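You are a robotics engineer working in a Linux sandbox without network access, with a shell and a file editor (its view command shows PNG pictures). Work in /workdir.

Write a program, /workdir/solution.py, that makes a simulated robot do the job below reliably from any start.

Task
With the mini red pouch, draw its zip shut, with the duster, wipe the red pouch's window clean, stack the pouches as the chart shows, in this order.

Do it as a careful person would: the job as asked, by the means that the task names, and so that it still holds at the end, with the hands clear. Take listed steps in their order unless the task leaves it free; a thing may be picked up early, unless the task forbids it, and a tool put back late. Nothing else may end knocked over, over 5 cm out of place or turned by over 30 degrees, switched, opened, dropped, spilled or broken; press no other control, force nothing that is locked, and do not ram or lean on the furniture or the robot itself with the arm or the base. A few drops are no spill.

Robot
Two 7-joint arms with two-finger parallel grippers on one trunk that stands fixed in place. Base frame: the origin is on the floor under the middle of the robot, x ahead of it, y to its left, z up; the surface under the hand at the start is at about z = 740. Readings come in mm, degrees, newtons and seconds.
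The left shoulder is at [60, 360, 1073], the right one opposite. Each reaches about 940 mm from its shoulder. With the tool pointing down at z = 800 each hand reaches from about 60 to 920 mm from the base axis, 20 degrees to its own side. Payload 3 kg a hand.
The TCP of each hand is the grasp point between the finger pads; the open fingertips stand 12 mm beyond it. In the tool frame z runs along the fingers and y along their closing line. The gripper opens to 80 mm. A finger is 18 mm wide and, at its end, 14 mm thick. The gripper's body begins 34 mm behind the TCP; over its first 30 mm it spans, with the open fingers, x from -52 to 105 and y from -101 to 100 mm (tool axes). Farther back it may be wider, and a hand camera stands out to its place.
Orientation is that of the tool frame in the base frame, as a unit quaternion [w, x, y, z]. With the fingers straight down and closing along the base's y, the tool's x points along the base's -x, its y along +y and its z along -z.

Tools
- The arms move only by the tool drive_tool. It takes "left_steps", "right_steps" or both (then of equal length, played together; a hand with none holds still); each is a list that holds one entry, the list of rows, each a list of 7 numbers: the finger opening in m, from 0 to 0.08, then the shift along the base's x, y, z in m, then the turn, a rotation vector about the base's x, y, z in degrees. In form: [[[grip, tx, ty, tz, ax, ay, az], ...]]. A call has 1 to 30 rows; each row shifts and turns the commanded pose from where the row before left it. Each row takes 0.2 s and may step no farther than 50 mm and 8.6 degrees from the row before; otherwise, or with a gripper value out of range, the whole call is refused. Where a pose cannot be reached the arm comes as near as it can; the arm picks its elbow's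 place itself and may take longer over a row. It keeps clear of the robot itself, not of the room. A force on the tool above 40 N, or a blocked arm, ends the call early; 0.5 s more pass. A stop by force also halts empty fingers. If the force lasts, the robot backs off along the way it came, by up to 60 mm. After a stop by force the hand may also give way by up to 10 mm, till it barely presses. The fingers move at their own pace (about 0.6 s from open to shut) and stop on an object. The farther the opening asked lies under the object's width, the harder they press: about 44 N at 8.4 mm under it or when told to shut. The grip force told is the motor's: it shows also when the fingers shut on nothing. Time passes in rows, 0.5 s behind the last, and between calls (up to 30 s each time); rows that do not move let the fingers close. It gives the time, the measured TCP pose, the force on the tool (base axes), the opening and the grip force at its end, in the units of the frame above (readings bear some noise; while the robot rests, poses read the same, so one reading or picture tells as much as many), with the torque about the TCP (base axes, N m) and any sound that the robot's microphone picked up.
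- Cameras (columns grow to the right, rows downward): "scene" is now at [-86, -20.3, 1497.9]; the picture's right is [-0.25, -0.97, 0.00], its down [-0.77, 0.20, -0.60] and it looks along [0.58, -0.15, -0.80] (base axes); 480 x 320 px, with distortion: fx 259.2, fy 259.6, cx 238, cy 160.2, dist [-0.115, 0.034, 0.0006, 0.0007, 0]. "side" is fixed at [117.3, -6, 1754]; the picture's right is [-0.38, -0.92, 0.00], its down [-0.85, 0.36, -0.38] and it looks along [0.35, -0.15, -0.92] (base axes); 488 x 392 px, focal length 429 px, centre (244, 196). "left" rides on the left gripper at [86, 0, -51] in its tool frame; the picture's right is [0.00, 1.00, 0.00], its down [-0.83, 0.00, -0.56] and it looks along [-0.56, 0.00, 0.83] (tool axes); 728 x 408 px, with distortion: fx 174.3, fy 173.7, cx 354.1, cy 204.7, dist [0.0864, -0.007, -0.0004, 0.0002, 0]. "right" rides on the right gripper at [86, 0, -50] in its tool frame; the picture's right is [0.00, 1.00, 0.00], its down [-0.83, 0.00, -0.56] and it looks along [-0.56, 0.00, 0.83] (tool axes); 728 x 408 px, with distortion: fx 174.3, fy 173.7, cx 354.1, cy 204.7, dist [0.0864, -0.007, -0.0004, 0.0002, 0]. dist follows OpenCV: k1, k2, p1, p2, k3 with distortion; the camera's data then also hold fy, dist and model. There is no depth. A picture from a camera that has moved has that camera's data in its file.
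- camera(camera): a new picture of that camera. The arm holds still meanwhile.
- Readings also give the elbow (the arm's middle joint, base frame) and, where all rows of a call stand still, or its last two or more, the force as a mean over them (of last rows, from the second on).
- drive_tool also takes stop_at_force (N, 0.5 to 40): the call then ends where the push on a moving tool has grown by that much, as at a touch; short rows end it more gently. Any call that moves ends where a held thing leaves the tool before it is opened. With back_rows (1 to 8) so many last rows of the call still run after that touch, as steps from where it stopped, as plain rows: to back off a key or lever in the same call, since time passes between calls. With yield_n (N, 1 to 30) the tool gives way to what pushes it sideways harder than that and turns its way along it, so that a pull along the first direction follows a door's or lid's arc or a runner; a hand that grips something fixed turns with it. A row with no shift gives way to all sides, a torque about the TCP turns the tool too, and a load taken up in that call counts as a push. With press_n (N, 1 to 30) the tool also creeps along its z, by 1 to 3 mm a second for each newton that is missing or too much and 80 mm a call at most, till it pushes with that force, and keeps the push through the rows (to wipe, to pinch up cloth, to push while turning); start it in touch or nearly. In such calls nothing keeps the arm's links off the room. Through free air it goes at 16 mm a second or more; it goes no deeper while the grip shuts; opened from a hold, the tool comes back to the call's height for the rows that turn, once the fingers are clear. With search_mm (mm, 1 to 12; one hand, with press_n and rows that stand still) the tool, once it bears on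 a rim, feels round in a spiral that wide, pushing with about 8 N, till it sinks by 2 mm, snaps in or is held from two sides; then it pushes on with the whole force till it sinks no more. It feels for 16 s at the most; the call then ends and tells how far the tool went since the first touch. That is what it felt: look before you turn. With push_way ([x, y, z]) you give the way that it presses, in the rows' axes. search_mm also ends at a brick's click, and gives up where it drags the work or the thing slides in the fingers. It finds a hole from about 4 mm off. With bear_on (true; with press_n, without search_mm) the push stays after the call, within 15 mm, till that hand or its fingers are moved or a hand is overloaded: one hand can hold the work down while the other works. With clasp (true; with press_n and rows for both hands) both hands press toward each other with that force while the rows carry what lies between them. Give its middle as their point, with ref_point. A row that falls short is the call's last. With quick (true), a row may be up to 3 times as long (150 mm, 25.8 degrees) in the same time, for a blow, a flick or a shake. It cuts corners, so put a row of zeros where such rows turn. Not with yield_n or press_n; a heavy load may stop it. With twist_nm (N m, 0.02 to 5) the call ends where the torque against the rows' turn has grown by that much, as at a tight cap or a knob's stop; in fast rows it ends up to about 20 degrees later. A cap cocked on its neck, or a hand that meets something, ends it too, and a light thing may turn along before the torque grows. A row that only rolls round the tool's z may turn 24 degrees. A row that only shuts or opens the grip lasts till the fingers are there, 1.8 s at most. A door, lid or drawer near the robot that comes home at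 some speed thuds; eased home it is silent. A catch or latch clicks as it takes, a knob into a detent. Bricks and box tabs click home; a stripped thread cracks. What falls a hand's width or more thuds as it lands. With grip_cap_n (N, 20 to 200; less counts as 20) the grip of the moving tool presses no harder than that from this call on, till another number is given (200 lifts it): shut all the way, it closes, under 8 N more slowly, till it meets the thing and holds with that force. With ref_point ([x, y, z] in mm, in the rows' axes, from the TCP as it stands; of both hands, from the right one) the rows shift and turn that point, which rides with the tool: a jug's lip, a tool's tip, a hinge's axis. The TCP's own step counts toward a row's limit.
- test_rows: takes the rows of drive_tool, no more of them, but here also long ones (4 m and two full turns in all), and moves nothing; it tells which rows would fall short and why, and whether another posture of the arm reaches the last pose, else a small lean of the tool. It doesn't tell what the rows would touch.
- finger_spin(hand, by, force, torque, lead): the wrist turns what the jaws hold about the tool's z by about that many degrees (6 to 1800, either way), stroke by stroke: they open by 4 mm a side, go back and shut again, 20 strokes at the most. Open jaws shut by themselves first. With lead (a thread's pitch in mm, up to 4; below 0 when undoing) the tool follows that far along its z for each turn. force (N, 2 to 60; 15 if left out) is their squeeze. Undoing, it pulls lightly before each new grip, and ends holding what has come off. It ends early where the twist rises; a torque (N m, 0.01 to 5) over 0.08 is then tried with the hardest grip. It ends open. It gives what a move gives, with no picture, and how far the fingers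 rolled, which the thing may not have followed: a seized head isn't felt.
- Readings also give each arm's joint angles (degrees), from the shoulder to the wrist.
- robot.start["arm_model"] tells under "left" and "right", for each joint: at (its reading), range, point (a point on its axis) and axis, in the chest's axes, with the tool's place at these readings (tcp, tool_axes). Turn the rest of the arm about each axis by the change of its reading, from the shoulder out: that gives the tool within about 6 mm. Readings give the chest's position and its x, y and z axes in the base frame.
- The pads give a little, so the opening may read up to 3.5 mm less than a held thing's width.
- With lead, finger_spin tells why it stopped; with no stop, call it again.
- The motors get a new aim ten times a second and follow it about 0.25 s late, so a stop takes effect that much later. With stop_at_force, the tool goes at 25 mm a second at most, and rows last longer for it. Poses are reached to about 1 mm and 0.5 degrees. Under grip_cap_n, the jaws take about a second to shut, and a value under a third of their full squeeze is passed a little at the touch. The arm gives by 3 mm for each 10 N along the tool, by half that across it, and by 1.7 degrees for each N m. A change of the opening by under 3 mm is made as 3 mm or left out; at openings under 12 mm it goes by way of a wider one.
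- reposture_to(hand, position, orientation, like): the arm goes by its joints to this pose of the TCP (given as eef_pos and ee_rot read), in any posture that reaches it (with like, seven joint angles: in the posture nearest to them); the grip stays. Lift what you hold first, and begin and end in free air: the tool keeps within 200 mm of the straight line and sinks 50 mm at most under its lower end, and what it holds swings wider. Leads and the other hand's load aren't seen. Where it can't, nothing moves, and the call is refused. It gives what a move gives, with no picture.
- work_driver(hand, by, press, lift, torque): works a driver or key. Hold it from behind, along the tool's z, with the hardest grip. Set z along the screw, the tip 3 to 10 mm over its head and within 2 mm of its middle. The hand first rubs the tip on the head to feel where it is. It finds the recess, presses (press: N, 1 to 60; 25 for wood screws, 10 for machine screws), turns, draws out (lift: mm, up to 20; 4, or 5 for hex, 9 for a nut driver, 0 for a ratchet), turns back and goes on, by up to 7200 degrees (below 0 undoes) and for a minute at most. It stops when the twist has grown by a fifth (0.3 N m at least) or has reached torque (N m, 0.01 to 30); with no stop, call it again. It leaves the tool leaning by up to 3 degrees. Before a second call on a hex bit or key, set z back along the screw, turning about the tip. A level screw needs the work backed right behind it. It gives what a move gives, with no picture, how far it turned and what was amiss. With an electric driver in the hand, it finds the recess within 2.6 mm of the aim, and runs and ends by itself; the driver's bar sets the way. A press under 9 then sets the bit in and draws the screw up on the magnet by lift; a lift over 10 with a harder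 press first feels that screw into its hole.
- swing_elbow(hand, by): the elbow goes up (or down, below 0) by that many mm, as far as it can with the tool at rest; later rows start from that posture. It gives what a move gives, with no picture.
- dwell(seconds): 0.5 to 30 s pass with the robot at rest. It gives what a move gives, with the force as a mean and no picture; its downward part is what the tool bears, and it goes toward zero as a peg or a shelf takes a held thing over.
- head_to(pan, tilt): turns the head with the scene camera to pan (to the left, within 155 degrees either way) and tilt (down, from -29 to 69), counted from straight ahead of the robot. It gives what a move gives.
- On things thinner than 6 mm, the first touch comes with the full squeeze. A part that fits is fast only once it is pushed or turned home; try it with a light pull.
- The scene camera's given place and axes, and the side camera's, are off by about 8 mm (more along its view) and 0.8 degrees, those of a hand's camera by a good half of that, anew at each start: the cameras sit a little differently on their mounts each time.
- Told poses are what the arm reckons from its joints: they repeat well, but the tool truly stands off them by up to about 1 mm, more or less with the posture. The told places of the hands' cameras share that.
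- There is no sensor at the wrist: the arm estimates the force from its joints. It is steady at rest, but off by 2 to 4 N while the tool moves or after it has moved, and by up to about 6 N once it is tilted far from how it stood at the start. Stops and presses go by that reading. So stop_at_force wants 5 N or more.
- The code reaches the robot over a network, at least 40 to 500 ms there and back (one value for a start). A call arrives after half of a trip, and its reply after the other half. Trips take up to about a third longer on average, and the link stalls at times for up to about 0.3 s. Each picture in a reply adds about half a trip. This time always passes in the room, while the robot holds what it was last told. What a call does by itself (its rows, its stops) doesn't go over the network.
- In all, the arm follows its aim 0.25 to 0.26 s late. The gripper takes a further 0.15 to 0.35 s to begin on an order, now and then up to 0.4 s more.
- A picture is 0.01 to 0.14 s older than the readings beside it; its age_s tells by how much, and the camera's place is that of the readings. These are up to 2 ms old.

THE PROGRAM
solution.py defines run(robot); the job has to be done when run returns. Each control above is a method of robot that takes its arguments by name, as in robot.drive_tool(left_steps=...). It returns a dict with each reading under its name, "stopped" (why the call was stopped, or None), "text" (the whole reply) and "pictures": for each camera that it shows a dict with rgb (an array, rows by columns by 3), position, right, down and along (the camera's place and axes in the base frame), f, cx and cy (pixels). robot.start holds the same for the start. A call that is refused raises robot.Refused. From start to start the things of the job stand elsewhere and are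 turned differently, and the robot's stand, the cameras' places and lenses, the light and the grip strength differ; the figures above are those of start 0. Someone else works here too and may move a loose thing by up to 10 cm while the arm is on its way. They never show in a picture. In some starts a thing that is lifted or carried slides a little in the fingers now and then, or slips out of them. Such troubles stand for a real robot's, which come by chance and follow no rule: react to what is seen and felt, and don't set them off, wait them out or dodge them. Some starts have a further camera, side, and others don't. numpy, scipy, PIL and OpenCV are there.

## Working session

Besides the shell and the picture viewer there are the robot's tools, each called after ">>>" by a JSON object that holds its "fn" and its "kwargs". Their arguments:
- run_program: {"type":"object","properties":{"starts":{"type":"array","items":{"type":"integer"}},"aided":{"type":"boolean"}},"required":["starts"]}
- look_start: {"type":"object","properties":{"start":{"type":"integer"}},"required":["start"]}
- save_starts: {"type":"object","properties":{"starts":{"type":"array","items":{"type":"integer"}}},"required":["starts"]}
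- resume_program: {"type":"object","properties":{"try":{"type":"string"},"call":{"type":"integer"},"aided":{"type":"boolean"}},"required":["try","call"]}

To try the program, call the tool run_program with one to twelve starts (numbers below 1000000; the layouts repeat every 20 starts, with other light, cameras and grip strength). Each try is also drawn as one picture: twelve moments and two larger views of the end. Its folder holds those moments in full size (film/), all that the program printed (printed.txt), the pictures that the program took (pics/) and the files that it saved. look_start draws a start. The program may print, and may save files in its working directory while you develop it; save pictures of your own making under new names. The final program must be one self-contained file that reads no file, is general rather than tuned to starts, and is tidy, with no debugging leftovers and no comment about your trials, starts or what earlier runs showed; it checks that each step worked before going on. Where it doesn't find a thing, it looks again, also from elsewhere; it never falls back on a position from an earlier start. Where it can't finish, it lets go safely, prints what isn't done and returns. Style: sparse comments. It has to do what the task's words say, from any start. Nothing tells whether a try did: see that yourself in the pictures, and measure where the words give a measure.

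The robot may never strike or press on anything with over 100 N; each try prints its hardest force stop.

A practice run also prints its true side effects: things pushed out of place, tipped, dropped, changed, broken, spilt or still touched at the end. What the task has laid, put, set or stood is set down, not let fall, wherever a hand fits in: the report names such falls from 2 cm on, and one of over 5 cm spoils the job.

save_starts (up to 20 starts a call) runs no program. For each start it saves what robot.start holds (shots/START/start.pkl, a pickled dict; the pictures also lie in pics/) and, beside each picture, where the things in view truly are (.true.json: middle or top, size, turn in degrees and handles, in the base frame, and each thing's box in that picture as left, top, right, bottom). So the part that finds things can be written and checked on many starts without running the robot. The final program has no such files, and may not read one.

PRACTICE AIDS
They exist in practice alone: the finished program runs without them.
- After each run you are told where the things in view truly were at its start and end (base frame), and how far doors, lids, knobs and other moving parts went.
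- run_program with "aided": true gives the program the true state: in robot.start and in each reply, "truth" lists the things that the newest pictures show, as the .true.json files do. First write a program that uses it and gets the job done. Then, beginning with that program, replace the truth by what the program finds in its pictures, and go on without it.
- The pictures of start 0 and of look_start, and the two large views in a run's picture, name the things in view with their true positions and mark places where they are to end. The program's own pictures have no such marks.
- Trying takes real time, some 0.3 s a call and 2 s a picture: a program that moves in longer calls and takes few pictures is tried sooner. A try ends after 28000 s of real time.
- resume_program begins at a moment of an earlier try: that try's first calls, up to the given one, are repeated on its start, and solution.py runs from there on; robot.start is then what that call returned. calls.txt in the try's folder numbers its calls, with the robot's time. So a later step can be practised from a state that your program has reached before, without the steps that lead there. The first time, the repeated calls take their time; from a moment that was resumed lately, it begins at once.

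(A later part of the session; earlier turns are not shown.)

View /workdir/tmp/all_scene0.png

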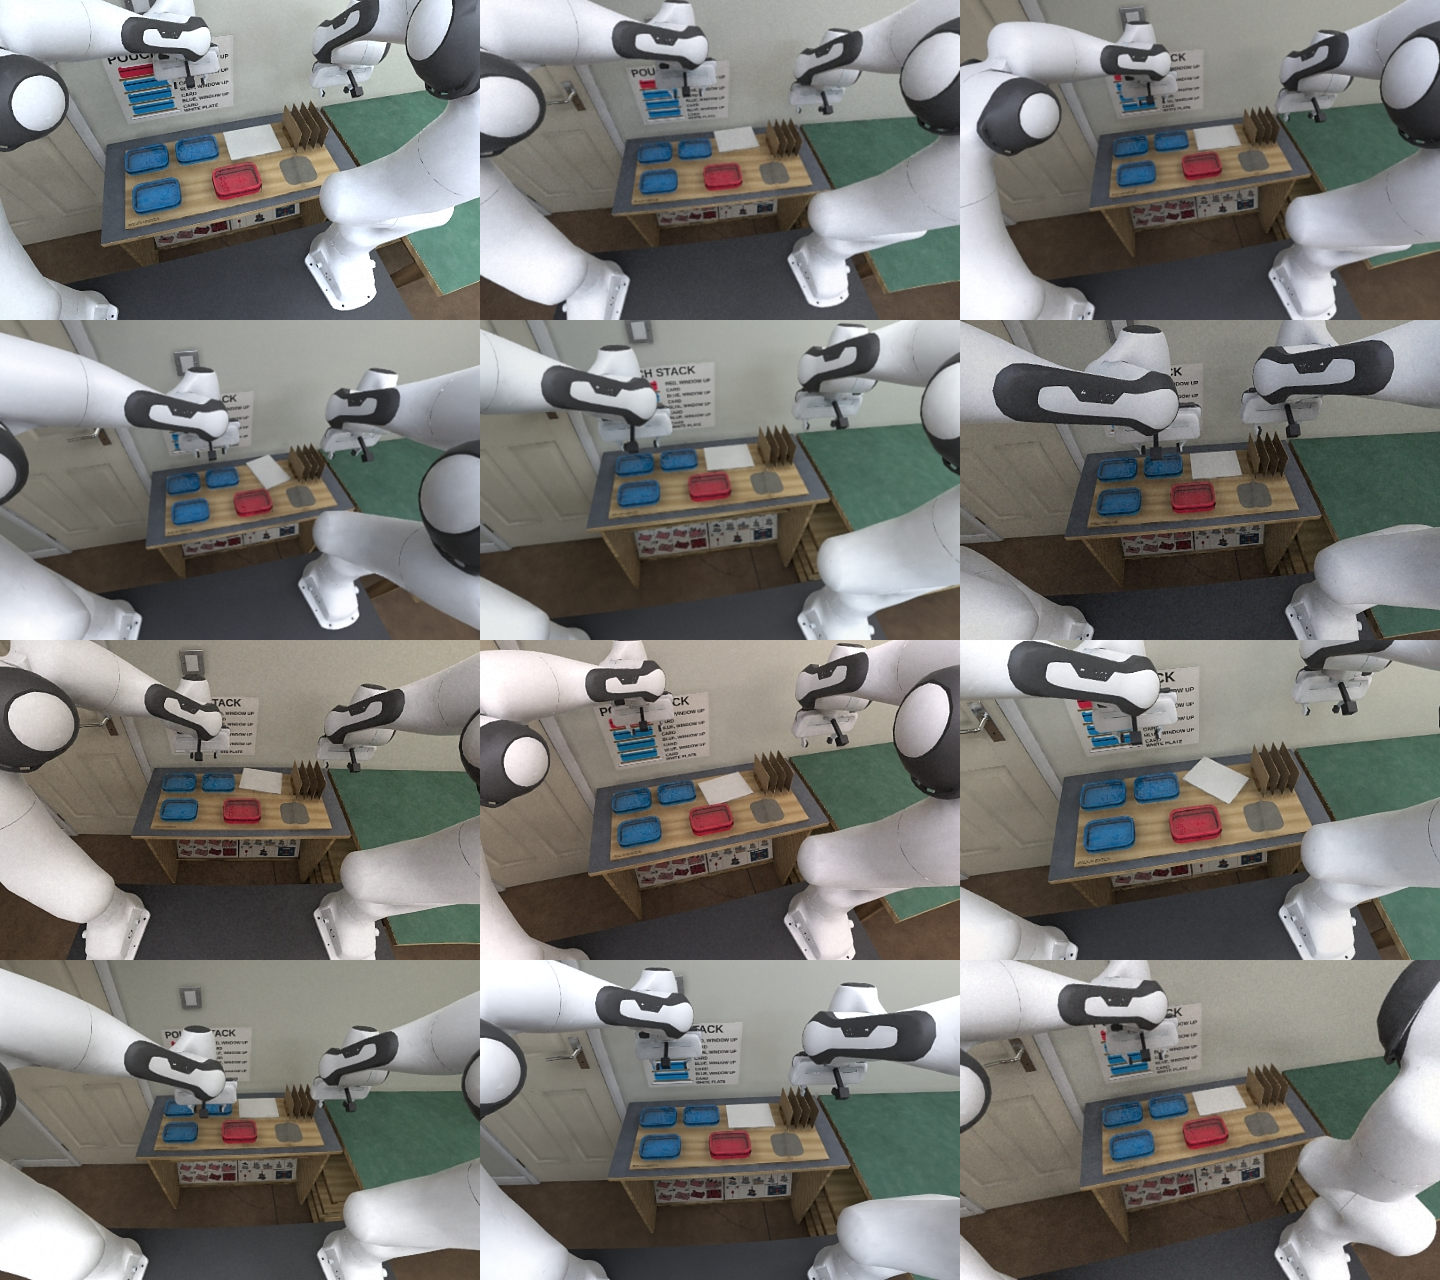

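View /workdir/tmp/all_side0.png

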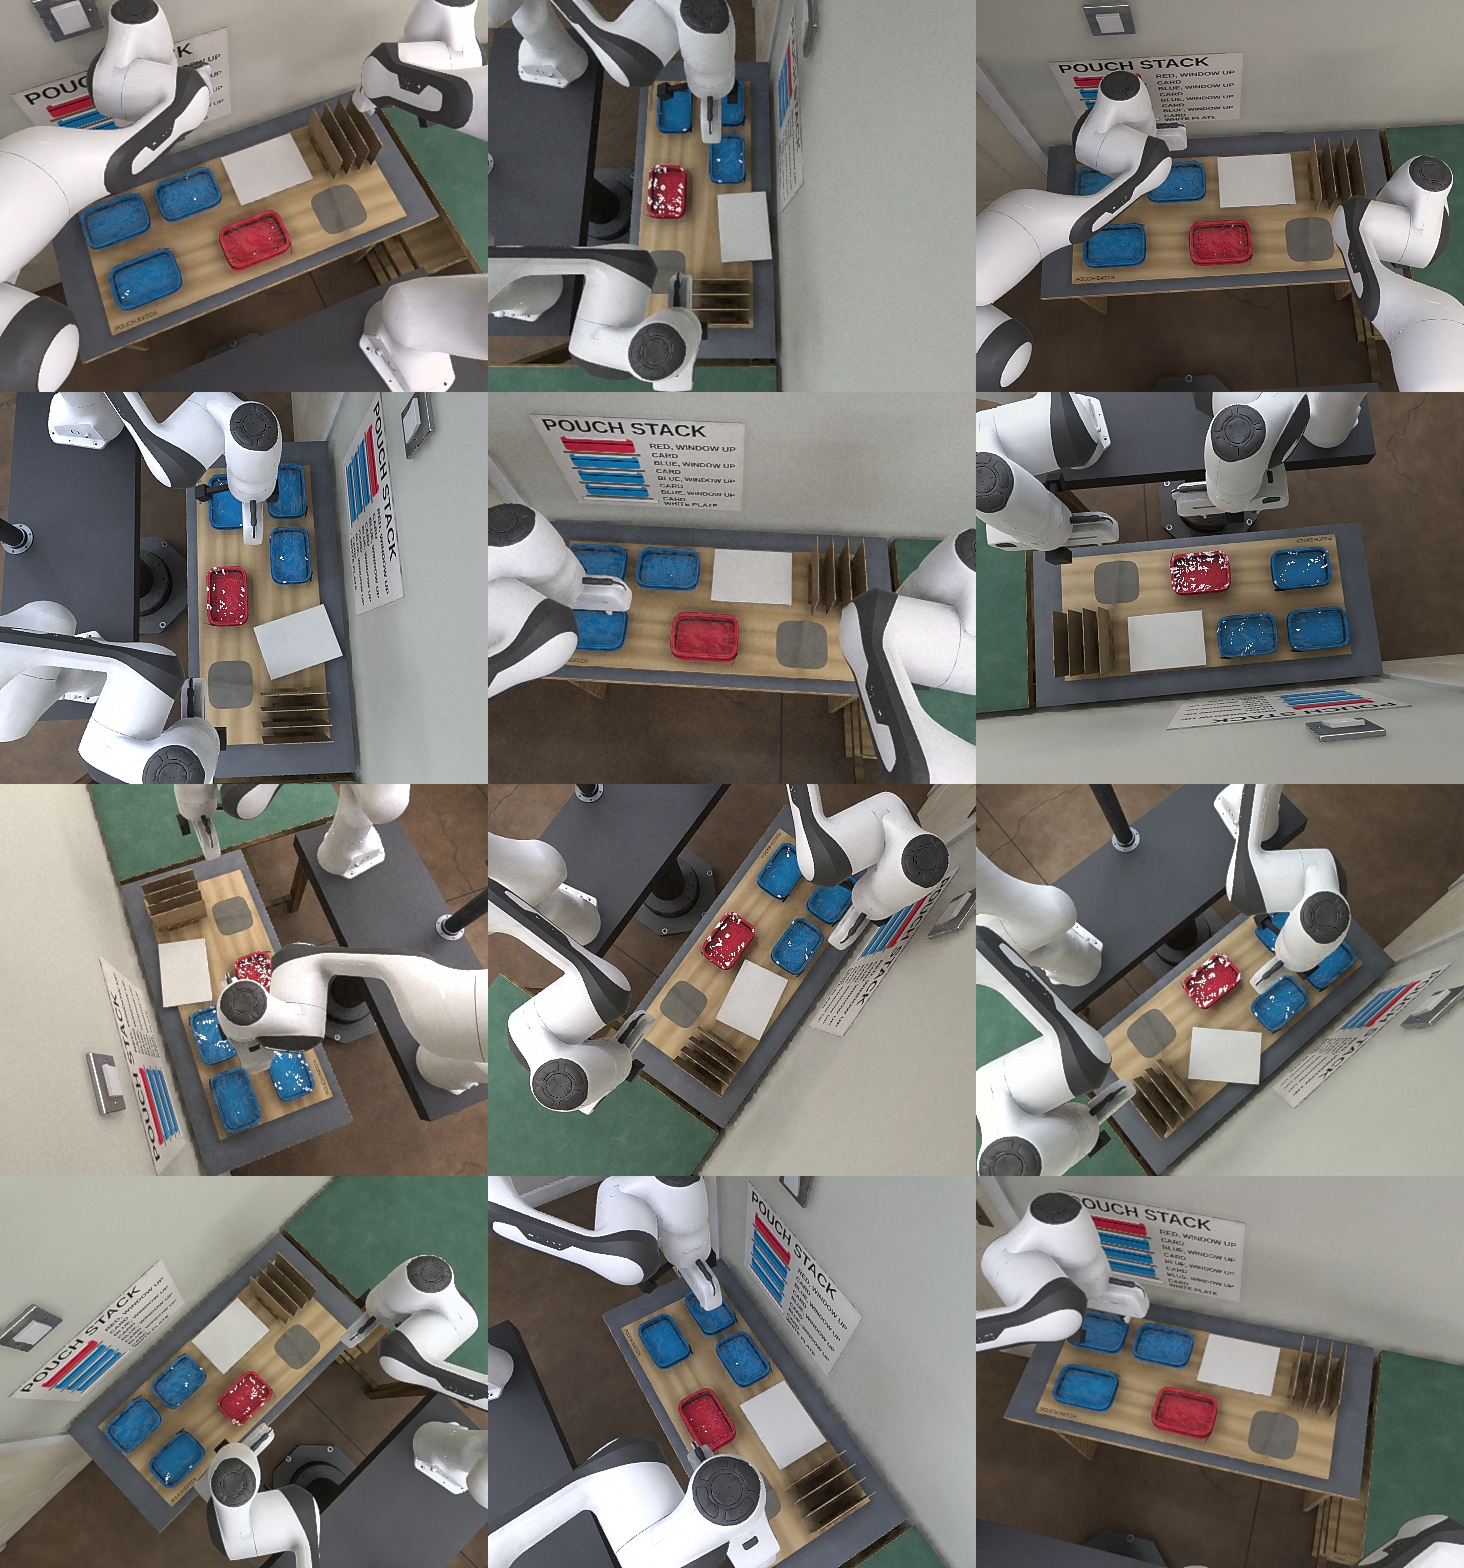

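```bash
cd /workdir && mkdir -p dev && cat > dev/lib0.py <<'E'
import numpy as np, cv2, pickle, time
from scipy.spatial.transform import Rotation as Rot

DOWN = np.array([[-1., 0, 0], [0, 1, 0], [0, 0, -1]])
def rot(axis, deg):
    a = {'x': [1, 0, 0], 'y': [0, 1, 0], 'z': [0, 0, 1]}[axis] if isinstance(axis, str) else axis
    a = np.array(a, float)
    return Rot.from_rotvec(a / np.linalg.norm(a) * np.radians(deg)).as_matrix()
def rotvec(R): return Rot.from_matrix(R).as_rotvec(degrees=True)
def V(*a): return np.array(a, float)

class Bot:
    def __init__(s, robot):
        s.r = robot; s.last = robot.start; s.n = 0
        s.cmd = {}; s.grip = {}
        for h in ('left', 'right'):
            s.sync(h); s.grip[h] = s.last[h + '_opening']
    def pos(s, h): return np.array(s.last[h + '_eef_pos'], float)
    def R(s, h):
        w, x, y, z = s.last[h + '_ee_rot']
        return Rot.from_quat([x, y, z, w]).as_matrix()
    def F(s, h): return np.array(s.last[h + '_contact_force'], float)
    def sync(s, h): s.cmd[h] = (s.pos(h), s.R(h))
    def rows(s, h, way, speed=40, turn=8):
        p, R = s.cmd[h]; out = []
        for w in way:
            q, Q, g = (list(w) + [None, None])[:3]
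            q = p if q is None else np.array(q, float); Q = R if Q is None else Q
            if g is not None: s.grip[h] = g
            rv = rotvec(Q @ R.T)
            n = max(1, int(np.ceil(np.linalg.norm(q - p) / speed)), int(np.ceil(np.linalg.norm(rv) / turn)))
            out += [[min(s.grip[h], 80) / 1000, *map(float, (q - p) / n / 1000), *map(float, rv / n)]] * n
            p, R = q, Q
        s.cmd[h] = (p, R)
        return out
    def note(s, o):
        s.last = {**s.last, **o}; s.n += 1
    def show(s, h, o, t0):
        print(f"[{s.n}] t={o.get('t')} {h} pos={s.pos(h)} err={np.round(s.pos(h)-s.cmd[h][0],1)} rerr={np.round(rotvec(s.R(h)@s.cmd[h][1].T),1)} F={s.F(h)} open={s.last[h+'_opening']} gf={s.last[h+'_gripper_force']} q={s.last[h+'_joint angles']} stop={o.get('stopped')} snd={o.get('sound')} real={time.time()-t0:.1f}")
    def path(s, h, way, speed=40, turn=8, wait=0, **kw):
        rows = s.rows(h, way, speed, turn)
        rows += [[rows[-1][0], 0, 0, 0, 0, 0, 0]] * wait
        for i in range(0, len(rows), 30):
            t0 = time.time()
            o = s.r.drive_tool(**{h + '_steps': [rows[i:i + 30]]}, **kw)
            s.note(o); s.show(h, o, t0)
            if o['stopped']: break
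        s.sync(h)
        return o
    def go(s, h, p=None, R=None, g=None, **kw): return s.path(h, [(p, R, g)], **kw)
    def by(s, h, d, **kw): return s.go(h, s.cmd[h][0] + np.array(d, float), **kw)
    def both(s, wl, wr, speed=40, turn=8, **kw):
        a = s.rows('left', wl, speed, turn); b = s.rows('right', wr, speed, turn)
        n = max(len(a), len(b))
        a += [[a[-1][0], 0, 0, 0, 0, 0, 0]] * (n - len(a)); b += [[b[-1][0], 0, 0, 0, 0, 0, 0]] * (n - len(b))
        for i in range(0, n, 30):
            t0 = time.time()
            o = s.r.drive_tool(left_steps=[a[i:i + 30]], right_steps=[b[i:i + 30]], **kw)
            s.note(o); s.show('left', o, t0); s.show('right', o, t0)
            if o['stopped']: break
        s.sync('left'); s.sync('right')
        return o
    def pic(s, cam, name=None):
        t0 = time.time()
        o = s.r.camera(camera=cam); s.note(o)
        p = o['pictures'][cam]
        print(f'[{s.n}] pic {cam} {name} real={time.time()-t0:.1f}')
        if name: pickle.dump({**p, 'truth': o.get('truth'), 'read': {k: v for k, v in s.last.items() if k not in ('pictures', 'arm_model')}}, open(name + '.pkl', 'wb'))
        return p
    def truth(s, name, o=None):
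        return [t for t in (o or s.last).get('truth') or [] if t['name'] == name]

CAM = V(86, 0, -51); CAMDIR = V(-0.564, 0, 0.826)
def view(target, dist, R):
    return np.array(target, float) - R @ (CAM + CAMDIR * dist)
E
cat > dev/e1.py <<'E'
def run(robot):
    b = Bot(robot)
    print(robot.start.get('truth'))
    print([a for a in dir(robot) if not a.startswith('_')])
    red = V(467, -42, 770)
    o = b.both([(V(420, 350, 1050),)], [(V(420, -400, 1050),)])
    print(o['text']); print(o.keys(), o['pictures'].keys())
    b.pic('scene', 'a_scene')
    o = robot.head_to(pan=5, tilt=30); b.note(o); print(o['text']); print(o['pictures'].keys())
    o = robot.head_to(pan=-5, tilt=55); b.note(o)
    Rv = rot('y', 34) @ DOWN
    b.go('right', view(red, 200, Rv), Rv); b.pic('right', 'a_red200')
    b.go('right', view(red, 130, Rv), Rv); b.pic('right', 'a_red130')
    b.go('right', V(440, -42, 815), DOWN); b.pic('right', 'a_red_front')
    b.go('right', V(467, -100, 815), rot('z', 90) @ DOWN); b.pic('right', 'a_red_right')
    b.go('right', view(V(470, -270, 750), 140, Rv), Rv); b.pic('right', 'a_duster')
    b.go('right', V(470, -270, 800), DOWN); b.pic('right', 'a_duster2')
    b.go('right', V(470, -347, 850), rot('y', -15) @ DOWN); b.pic('right', 'a_rack')
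    b.go('right', V(420, -400, 1050), DOWN)
    b.go('left', V(467, 20, 900), rot('z', -90) @ DOWN)
    b.go('left', V(467, 20, 815)); b.pic('left', 'a_red_left')
    b.go('left', V(467, 20, 900))
    b.go('left', view(V(480, 228, 770), 130, Rv), Rv); b.pic('left', 'a_blue')
    b.go('left', V(450, 228, 810), DOWN); b.pic('left', 'a_blue_front')
    b.go('left', V(500, 100, 1000), rot('y', -50) @ DOWN); b.pic('left', 'a_chart')
E
cat dev/lib0.py dev/e1.py > solution.py
```

```text
(no output)
```

>>> {"fn": "run_program", "kwargs": {"starts": [5], "aided": true}}

```text
start 5: the program ran to its end; ended at 45 s after 29 calls; force stops 0; side effects: none; picture: runs/002_start5/film.png
truly, at the start (base frame, mm): mini red pouch middle [467.0, -42.0, 768.0]; duster middle [470.0, -270.0, 751.0], its own corners [[519.0, -322.0, 750.0], [520.0, -217.0, 750.0], [421.0, -218.0, 750.0], [420.0, -322.0, 750.0]], 100% lying open; packing card middle [625.0, -293.0, 804.0], turned 0.0 degrees; packing card middle [625.0, -329.0, 804.0], turned 0.0 degrees; packing card middle [625.0, -365.0, 804.0], turned 0.0 degrees; packing card middle [625.0, -401.0, 804.0], turned 0.0 degrees; mini blue pouch middle [480.0, 228.0, 761.0]; mini blue pouch middle [645.0, 253.0, 761.0]; mini blue pouch middle [645.0, 66.0, 761.0]; white stacking plate middle [640.0, -145.0, 753.0], turned -90.0 degrees; pouch batch board middle [555.0, -40.0, 755.0], turned -90.0 degrees
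truly, at the end (base frame, mm): mini red pouch middle [452.0, -106.0, 767.0]; duster middle [451.0, -334.0, 751.0], its own corners [[499.0, -388.0, 750.0], [502.0, -282.0, 750.0], [402.0, -280.0, 750.0], [400.0, -386.0, 750.0]], 100% lying open; packing card middle [600.0, -360.0, 804.0], turned -1.0 degrees; packing card middle [605.0, -400.0, 804.0], turned -1.0 degrees; packing card middle [604.0, -436.0, 804.0], turned -1.0 degrees; packing card middle [604.0, -471.0, 804.0], turned -1.0 degrees; mini blue pouch middle [470.0, 164.0, 761.0]; mini blue pouch middle [636.0, 186.0, 761.0]; mini blue pouch middle [632.0, -1.0, 761.0]; white stacking plate middle [623.0, -211.0, 753.0], turned -91.0 degrees; pouch batch board middle [540.0, -105.0, 755.0], turned -91.0 degrees
7.8, -5.7, 22.9, 44.0] stop=None snd=None real=3.6
[10] pic right a_red_front real=1.6
[11] t=18.1 right pos=[ 467.1 -100.4  814.8] err=[ 0.1 -0.4 -0.2] rerr=[ 0.2 -0.   0.1] F=[-0.3  0.5  1.5] open=79.9 gf=0.1 q=[7.8, 19.7, 22.0, 139.8, -18.8, 22.9, -44.1] stop=None snd=None real=4.2
[12] pic right a_red_right real=1.4
[13] t=21.9 right pos=[ 511.4 -267.4  800.1] err=[-0.6  2.6  0.4] rerr=[-0.5  0.3  0.2] F=[ 0.2  2.8 -0.3] open=79.9 gf=0.2 q=[4.8, 30.5, 5.0, 117.9, 2.7, 65.6, 8.0] stop=None snd=None real=10.4
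[14] pic right a_duster real=3.6
[15] t=24.2 right pos=[ 470.2 -272.4  799.3] err=[ 0.2 -2.4 -0.7] rerr=[ 0.7 -0.1  0.1] F=[-0.9  0.2 -0.4] open=79.9 gf=0.0 q=[8.0, 14.4, 3.5, 151.7, -1.0, 13.8, 12.2] stop=None snd=None real=4.6
[16] pic right a_duster2 real=2.0
[17] t=26.3 right pos=[ 469.7 -347.2  850.3] err=[-0.3 -0.2  0.3] rerr=[-0.1 -0.1 -0. ] F=[ 0.3  1.2 -1.4] open=79.9 gf=0.0 q=[5.7, 4.0, -5.9, 162.9, -9.5, -2.0, 9.4] stop=None snd=None real=2.5
[18] pic right a_rack real=1.9
[19] t=28.8 right pos=[ 419.4 -399.3 1050.9] err=[-0.6  0.7  0.9] rerr=[ 0.  -0.2  0. ] F=[-0.4  2.6 -1.4] open=79.9 gf=0.1 q=[-1.7, -32.4, -4.3, 153.2, -2.7, 58.9, -4.0] stop=None snd=None real=3.4
[20] t=32.0 left pos=[467.3  20.1 900.9] err=[0.3 0.1 0.9] rerr=[ 0.2 -0.3 -0.2] F=[ 0.2  1.8 -0.6] open=79.9 gf=0.2 q=[44.4, 12.0, -4.4, 131.2, 0.9, 36.8, -50.9] stop=None snd=None real=5.4
[21] t=33.5 left pos=[466.4  19.3 814.6] err=[-0.6 -0.7 -0.4] rerr=[-0.  -0.   0.2] F=[ 0.5  0.6 -1.2] open=79.9 gf=0.1 q=[45.7, 23.3, -5.2, 131.0, 4.1, 25.7, -52.8] stop=None snd=None real=1.8
[22] pic left a_red_left real=2.1
[23] t=35.4 left pos=[467.7  20.9 899.8] err=[ 0.7  0.9 -0.2] rerr=[-0.1 -0.1 -0. ] F=[ 0.8  1.  -2.1] open=79.9 gf=0.1 q=[45.7, 11.9, -5.8, 131.4, 1.5, 36.4, -51.2] stop=None snd=None real=1.9
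[24] t=38.7 left pos=[522.1 228.  810.5] err=[0.1 0.  0.8] rerr=[-0.   0.1  0.4] F=[ 1.4  0.2 -0.4] open=79.9 gf=0.0 q=[33.9, 33.5, -21.7, 113.7, 19.8, 70.5, -0.2] stop=None snd=None real=4.8
[25] pic left a_blue real=1.5
[26] t=41.0 left pos=[448.9 228.6 810. ] err=[-1.1  0.6  0. ] rerr=[-0.1 -0.2 -0.2] F=[ 0.6  1.  -1. ] open=79.9 gf=0.1 q=[45.6, 12.7, -22.9, 153.1, 18.6, 15.7, 5.0] stop=None snd=None real=2.1
[27] pic left a_blue_front real=1.7
[28] t=44.8 left pos=[500.5  99.4 998.8] err=[ 0.5 -0.6 -1.2] rerr=[-0.3 -0.1  0.1] F=[-3.2  3.  -3.1] open=79.9 gf=0.1 q=[94.5, -15.6, -61.4, 145.9, -102.7, 35.6, 117.5] stop=None snd=None real=3.5
[29] pic left a_chart real=1.4
```

```bash
cd /workdir; ls runs runs/002_start5 runs/002_start5/*/ && cat runs/002_start5/printed.txt | cut -c1-1500 | head -70; cat runs/002_start5/calls.txt | cut -c1-200
```

```text
runs:
002_start5

runs/002_start5:
a_blue.pkl
a_blue_front.pkl
a_chart.pkl
a_duster.pkl
a_duster2.pkl
a_rack.pkl
a_red130.pkl
a_red200.pkl
a_red_front.pkl
a_red_left.pkl
a_red_right.pkl
a_scene.pkl
calls.txt
film
film.png
pics
printed.txt
solution.py

runs/002_start5/film/:
00_0s.png
01_3s.png
02_3s.png
03_10s.png
04_15s.png
05_22s.png
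06_22s.png
07_29s.png
08_35s.png
09_41s.png
10_41s.png
11_45s.png

runs/002_start5/pics/:
000_left.json
000_left.png
000_right.json
000_right.png
000_scene.json
000_scene.png
000_side.json
000_side.png
002_scene.json
002_scene.png
007_right.json
007_right.png
009_right.json
009_right.png
011_right.json
011_right.png
014_right.json
014_right.png
017_right.json
017_right.png
019_right.json
019_right.png
021_right.json
021_right.png
026_left.json
026_left.png
030_left.json
030_left.png
033_left.json
033_left.png
035_left.json
035_left.png
[{'name': 'mini red pouch', 'centre': [467.0, -42.0, 768.0], 'corners': [[405.0, -108.0, 767.0], [515.0, -110.0, 761.0], [515.0, 30.0, 761.0], [425.0, 31.0, 771.0]], 'top_z': 786.0}, {'name': 'duster', 'centre': [470.0, -270.0, 751.0], 'corners': [[421.0, -218.0, 750.0], [420.0, -322.0, 750.0], [519.0, -322.0, 750.0], [520.0, -217.0, 750.0]], 'top_z': 758.0, 'own_corners': [[519.0, -322.0, 750.0], [520.0, -217.0, 750.0], [421.0, -218.0, 750.0], [420.0, -322.0, 750.0]], 'lies_open': 1.0}, {'name': 'packing card', 'centre': [625.0, -293.0, 804.0], 'size': [160.0, 110.0, 2.0], 'yaw': 0.0, 'tilt': 89, 'foot_top_z': [749.0, 859.0]}, {'name': 'packing card', 'centre': [625.0, -329.0, 804.0], 'size': [160.0, 110.0, 2.0], 'yaw': 0.0, 'tilt': 89, 'foot_top_z': [749.0, 859.0]}, {'name': 'packing card', 'centre': [625.0, -365.0, 804.0], 'size': [160.0, 110.0, 2.0], 'yaw': 0.0, 'tilt': 89, 'foot_top_z': [749.0, 859.0]}, {'name': 'packing card', 'centre': [625.0, -401.0, 804.0], 'size': [160.0, 110.0, 2.0], 'yaw': 0.0, 'tilt': 89, 'foot_top_z': [749.0, 859.0]}, {'name': 'mini blue pouch', 'centre': [480.0, 228.0, 761.0], 'corners': [[435.0, 300.0, 757.0], [435.0, 160.0, 764.0], [534.0, 156.0, 750.0], [526.0, 301.0, 757.0]], 'top_z': 773.0}, {'name': 'mini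 blue pouch', 'centre': [645.0, 253.0, 761.0], 'corners': [[599.0, 327.0, 757.0], [600.0, 185.0, 763.0], [698.0, 181.0, 750.0], [691.0, 326.0, 757.0]], 'top_z': 773.0}, {'name': 'mini blue pouch', 'centre': [645.0, 66.0, 761.0], 'corners'
['Refused', 'start']
[1] t=2.3 left pos=[ 420.1  350.4 1050.3] err=[0.1 0.4 0.3] rerr=[-0.2  0.  -0.1] F=[-0.1  0.3  0. ] open=79.9 gf=0.0 q=[18.2, -33.6, -16.1, 153.1, -9.9, 59.8, 9.6] stop=None snd=None real=3.8
[1] t=2.3 right pos=[ 419.4 -400.5 1050.1] err=[-0.6 -0.5  0.1] rerr=[0. 0. 0.] F=[-0.5  0.8 -0.6] open=79.9 gf=0.0 q=[-1.0, -32.2, -5.3, 153.1, -3.2, 59.0, -3.7] stop=None snd=None real=3.8
t: 2.3
left_eef_pos: [420.1, 350.4, 1050.3]
left_ee_rot: [0.0, 0.001, 1.0, -0.002]
left_contact_force: [-0.1, 0.3, 0.0]
left_wrist_torque: [0.01, -0.07, 0.03]
left_opening: 79.9
left_gripper_force: 0.0
left_joint angles: [18.2, -33.6, -16.1, 153.1, -9.9, 59.8, 9.6]
left_elbow: [-36.0, 415.9, 1380.0]
right_eef_pos: [419.4, -400.5, 1050.1]
right_ee_rot: [0.0, 0.0, 1.0, 0.0]
right_contact_force: [-0.5, 0.8, -0.6]
right_wrist_torque: [0.19, -0.07, -0.07]
right_opening: 79.9
right_gripper_force: 0.0
right_joint angles: [-1.0, -32.2, -5.3, 153.1, -3.2, 59.0, -3.7]
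right_elbow: [-38.9, -366.1, 1384.1]
left joints allow a turn about the tool's z of: [260.0, -170.0]
right joints allow a turn about the tool's z of: [180.0, -250.0]
chest position: [-0.0, -0.1, 1073.1]
chest axes: [[1.0, 0.0001, 0.0], [-0.0001, 1.0, 0.0002], [0.0, -0.0002, 1.0]]
head pan, tilt: [-5.1, 48.4]
dict_keys(['stopped', 'text', 't', 'left_eef_pos', 'left_ee_rot', 'left_contact_force', 'left_wrist_torque', 'left_opening', 'left_gripper_force', 'left_joint angles', 'left_elbow', 'right_eef_pos', 'right_ee_rot', 'right_contact_force', 'right_wrist_torque', 'right_opening', 'right_gripper_force', 'right_joint angles', 'right_elbow', "left joints allow a turn about the tool's z of", "right joints allow a turn about the tool's z of", 'chest position', 'chest axes', 'head pan, tilt', 'truth', 'pictures']) dict_keys([])
[2] pic scene a_scene real=1.2
t: 4.3
left_eef_pos: [420.5, 350.0, 1050.3]
left_ee_rot: [0.0, 0.0, 1.0, 0.0]
left_contact_force: [-0.1, 0.6, 0.0]
left_wrist_torque: [-0.15, -0.02, 0.05]
left_opening: 79.9
left_gripper_force: 0.0
left_joint angles: [18.1, -33.5, -15.8, 153.1, -10.1, 59.8, 9.9]
left_elbow: [-35.9, 414.9, 1380.1]
right_eef_pos: [419.4, -400.3, 1050.2]
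right_ee_rot: [0.0, 0.0, 1.0, 0.0]
right_contact_force: [-0.5, 0.9, -0.5]
right_wrist_torque: [0.18, -0.09, -0.09]
right_opening: 79.9
right_gripper_force: 0.1
right_joint angles: [-1.0, -32.2, -5.2, 153.1, -3.2, 59.0, -3.7]
right_elbow: [-38.9, -366.1, 1384.1]
chest position: [0.1, 0.1, 1073.1]
chest axes: [[1.0, 0.0, 0.0], [0.0, 1.0, 0.0], [0.0, 0.0, 1.0]]
head pan, tilt: [5.0, 30.0]
dict_keys([])
[5] t=9.7 right pos=[508.9 -42.7 880.4] err=[ 0.3 -0.7  0.7] rerr=[ 0.  -0.2  0.1] F=[0.8 0.1 0.5] open=79.9 gf=0.1 q=[18.0, 32.2, 13.5, 101.9, 9.9, 76.4, 26.3] stop=None snd=None real=3.9
[6] pic right a_red200 real=2.4
[7] t=11.3 right pos=[510.2 -41.3 809.3] err=[ 1.2  0.7 -0.4] rerr=[ 0.   0.2 -0.3] F=[0.9 1.4 2.2] open=79.9 gf=0.0 q=[18.8, 39.9, 12.7, 100.7, 9.3, 70.1, 25.5] stop=None snd=None real=1.4
[8] pic right a_red130 real=1.6
[9] t=14.4 right pos=[439.1 -41.7 813.6] err=[-0.9  0.3 -1.4] rerr=[-0.1  0.   0.1] F=[ 1.4 -1.2  0.5] open=79.9 gf=0.0 q=[32.9, 19.6, 6.3, 137.8, -5.7, 22.9, 44.0] stop=None snd=None real=3.6
[10] pic right a_red_front real=1.6
[11] t=18.1 right pos=[ 467.1 -100.4  814.8] err=[ 0.1 -0.4 -0.2] rerr=[ 0.2 -0.   0.1] F=[-0.3  0.5  1.5] open=79.9 gf=0.1 q=[7.8, 19.7, 22.0, 139.8, -18.8, 22.9, -44.1] stop=None snd=None real=4.2
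[12] pic right a_red_right real=1.4
[13] t=21.9 right pos=[ 511.4 -267.4  800.1] err=[-0.6  2.6  0.4] rerr=[-0.5  0.3  0.2] F=[ 0.2  2.8 -0.3] open=79.9 gf=0.2 q=[4.8, 30.5, 5.0, 117.9, 2.7, 65.6, 8.0] stop=None snd=None real=10.4
[14] pic right a_duster real=3.6
[15] t=24.2 right pos=[ 470.2 -272.4  799.3] err=[ 0.2 -2.4 -0.7] rerr=[ 0.7 -0.1  0.1] F=[-0.9  0.2 -0.4] open=79.9 gf=0.0 q=[8.0, 14.4, 3.5, 151.7, -1.0, 13.8, 12.2] stop=None snd=None real=4.6
[16] pic right a_duster2 real=2.0
[17] t=26.3 right pos=[ 469.7 -347.2  850.3] err=[-0.3 -0.2  0.3] rerr=[-0.1 -0.1 -0. ] F=[ 0.3  1.2 -1.4] open=79.9 gf=0.0 q=[5.7, 4.0, -5.9, 162.9, -9.5, -2.0, 9.4] stop=None snd=None real=2.5
[18] pic right a_rack real=1.9
[19] t=28.8 right pos=[ 419.4 -399.3 1050.9] err=[-0.6  0.7  0.9] rerr=[ 0.  -0.2  0. ] F=[-0.4  2.6 -1.4] open=79.9 gf=0.1 q=[-1.7, -32.4, -4.3, 153.2, -2.7, 58.9, -4.0] stop=None snd=None real=3.4
[20] t=32.0 left pos=[467.3  20.1 900.9] err=[0.3 0.1 0.9] rerr=[ 0.2 -0.3 -0.2] F=[ 0.2  1.8 -0.6] open=79.9 gf=0.2 q=[44.4, 12.0, -4.4, 131.2, 0.9, 36.8, -50.9] stop=None snd=None real=5.4
[21] t=33.5 left pos=[466.4  19.3 814.6] err=[-0.6 -0.7 -0.4] rerr=[-0.  -0.   0.2] F=[ 0.5  0.6 -1.2] open=79.9 gf=0.1 q=[45.7, 23.3, -5.2, 131.0, 4.1, 25.7, -52.8] stop=None snd=None real=1.8
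[22] pic left a_red_left real=2.1
[23] t=35.4 left pos=[467.7  20.9 899.8] err=[ 0.7  0.9 -0.2] rerr=[-0.1 -0.1 -0. ] F=[ 0.8  1.  -2.1] open=79.9 gf=0.1 q=[45.7, 11.9, -5.8, 131.4, 1.5, 36.4, -51.2] stop=None snd=None real=1.9
[24] t=38.7 left pos=[522.1 228.  810.5] err=[0.1 0.  0.8] rerr=[-0.   0.1  0.4] F=[ 1.4  0.2 -0.4] open=79.9 gf=0.0 q=[33.9, 33.5, -21.7, 113.7, 19.8, 70.5, -0.2] stop=None snd=None real=4.8
[25] pic left a_blue real=1.5
1 2.3 s drive_tool
2 2.6 s camera
3 4.3 s head_to
4 5.9 s head_to
5 9.7 s drive_tool
6 10.0 s camera
7 11.3 s drive_tool
8 11.7 s camera
9 14.4 s drive_tool
10 14.8 s camera
11 18.1 s drive_tool
12 18.5 s camera
13 21.9 s drive_tool
14 22.2 s camera
15 24.2 s drive_tool
16 24.6 s camera
17 26.3 s drive_tool
18 26.6 s camera
19 28.8 s drive_tool
20 32.0 s drive_tool
21 33.5 s drive_tool
22 33.8 s camera
23 35.4 s drive_tool
24 38.7 s drive_tool
25 39.0 s camera
26 41.0 s drive_tool
27 41.4 s camera
28 44.8 s drive_tool
29 45.1 s camera
```

View /workdir/runs/002_start5/film.png

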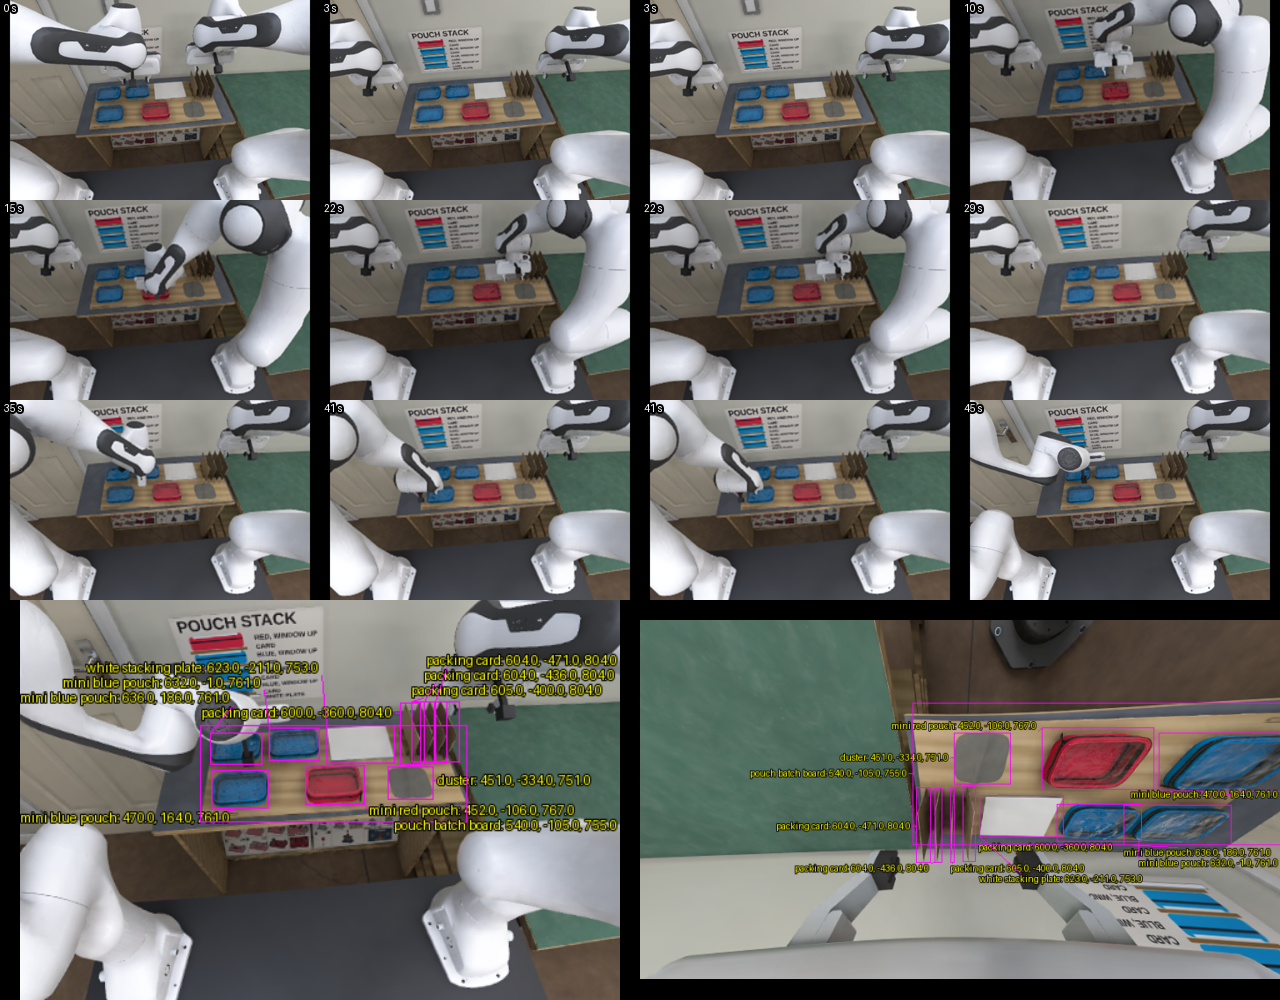

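```bash
cd /workdir && cat > dev/mont.py <<'E'
import sys, cv2, numpy as np, pickle
# usage: mont.py out cols scale files... ; file may be path[:x0,y0,x1,y1][:r]
out, cols, sc = sys.argv[1], int(sys.argv[2]), float(sys.argv[3])
I=[]
for f in sys.argv[4:]:
    a=f.split(':')
    im = pickle.load(open(a[0],'rb'))['rgb'][...,::-1].copy() if a[0].endswith('.pkl') else cv2.imread(a[0])
    for o in a[1:]:
        if o=='r': im=im[::-1,::-1].copy()
        else:
            x0,y0,x1,y1=map(int,o.split(',')); im=im[y0:y1,x0:x1]
    im=cv2.resize(im,None,fx=sc,fy=sc,interpolation=cv2.INTER_CUBIC if sc>1 else cv2.INTER_AREA)
    cv2.putText(im,'/'.join(a[0].split('/')[-3:]).replace('runs/','').replace('pics/','')[:-4],(3,12),0,0.45,(0,255,255),1)
    I.append(im)
H=max(i.shape[0] for i in I);W=max(i.shape[1] for i in I)
I=[cv2.copyMakeBorder(i,0,H-i.shape[0],0,W-i.shape[1],0) for i in I]
while len(I)%cols: I.append(I[0]*0)
cv2.imwrite(out,np.vstack([np.hstack(I[i:i+cols]) for i in range(0,len(I),cols)]))
E
R=runs/002_start5; python3 dev/mont.py tmp/m1.png 2 2 $R/a_red200.pkl:150,50,560,360 $R/a_red130.pkl:150,50,560,360 $R/a_red_front.pkl:150,50,560,360:r $R/a_red_right.pkl:150,50,560,360:r; python3 dev/mont.py tmp/m2.png 2 1 $R/a_duster.pkl:r $R/a_duster2.pkl:r $R/a_rack.pkl:r $R/a_red_left.pkl:r $R/a_blue.pkl:r $R/a_blue_front.pkl:r $R/a_chart.pkl:r $R/film/05_22s.png
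```

```text
(no output)
```

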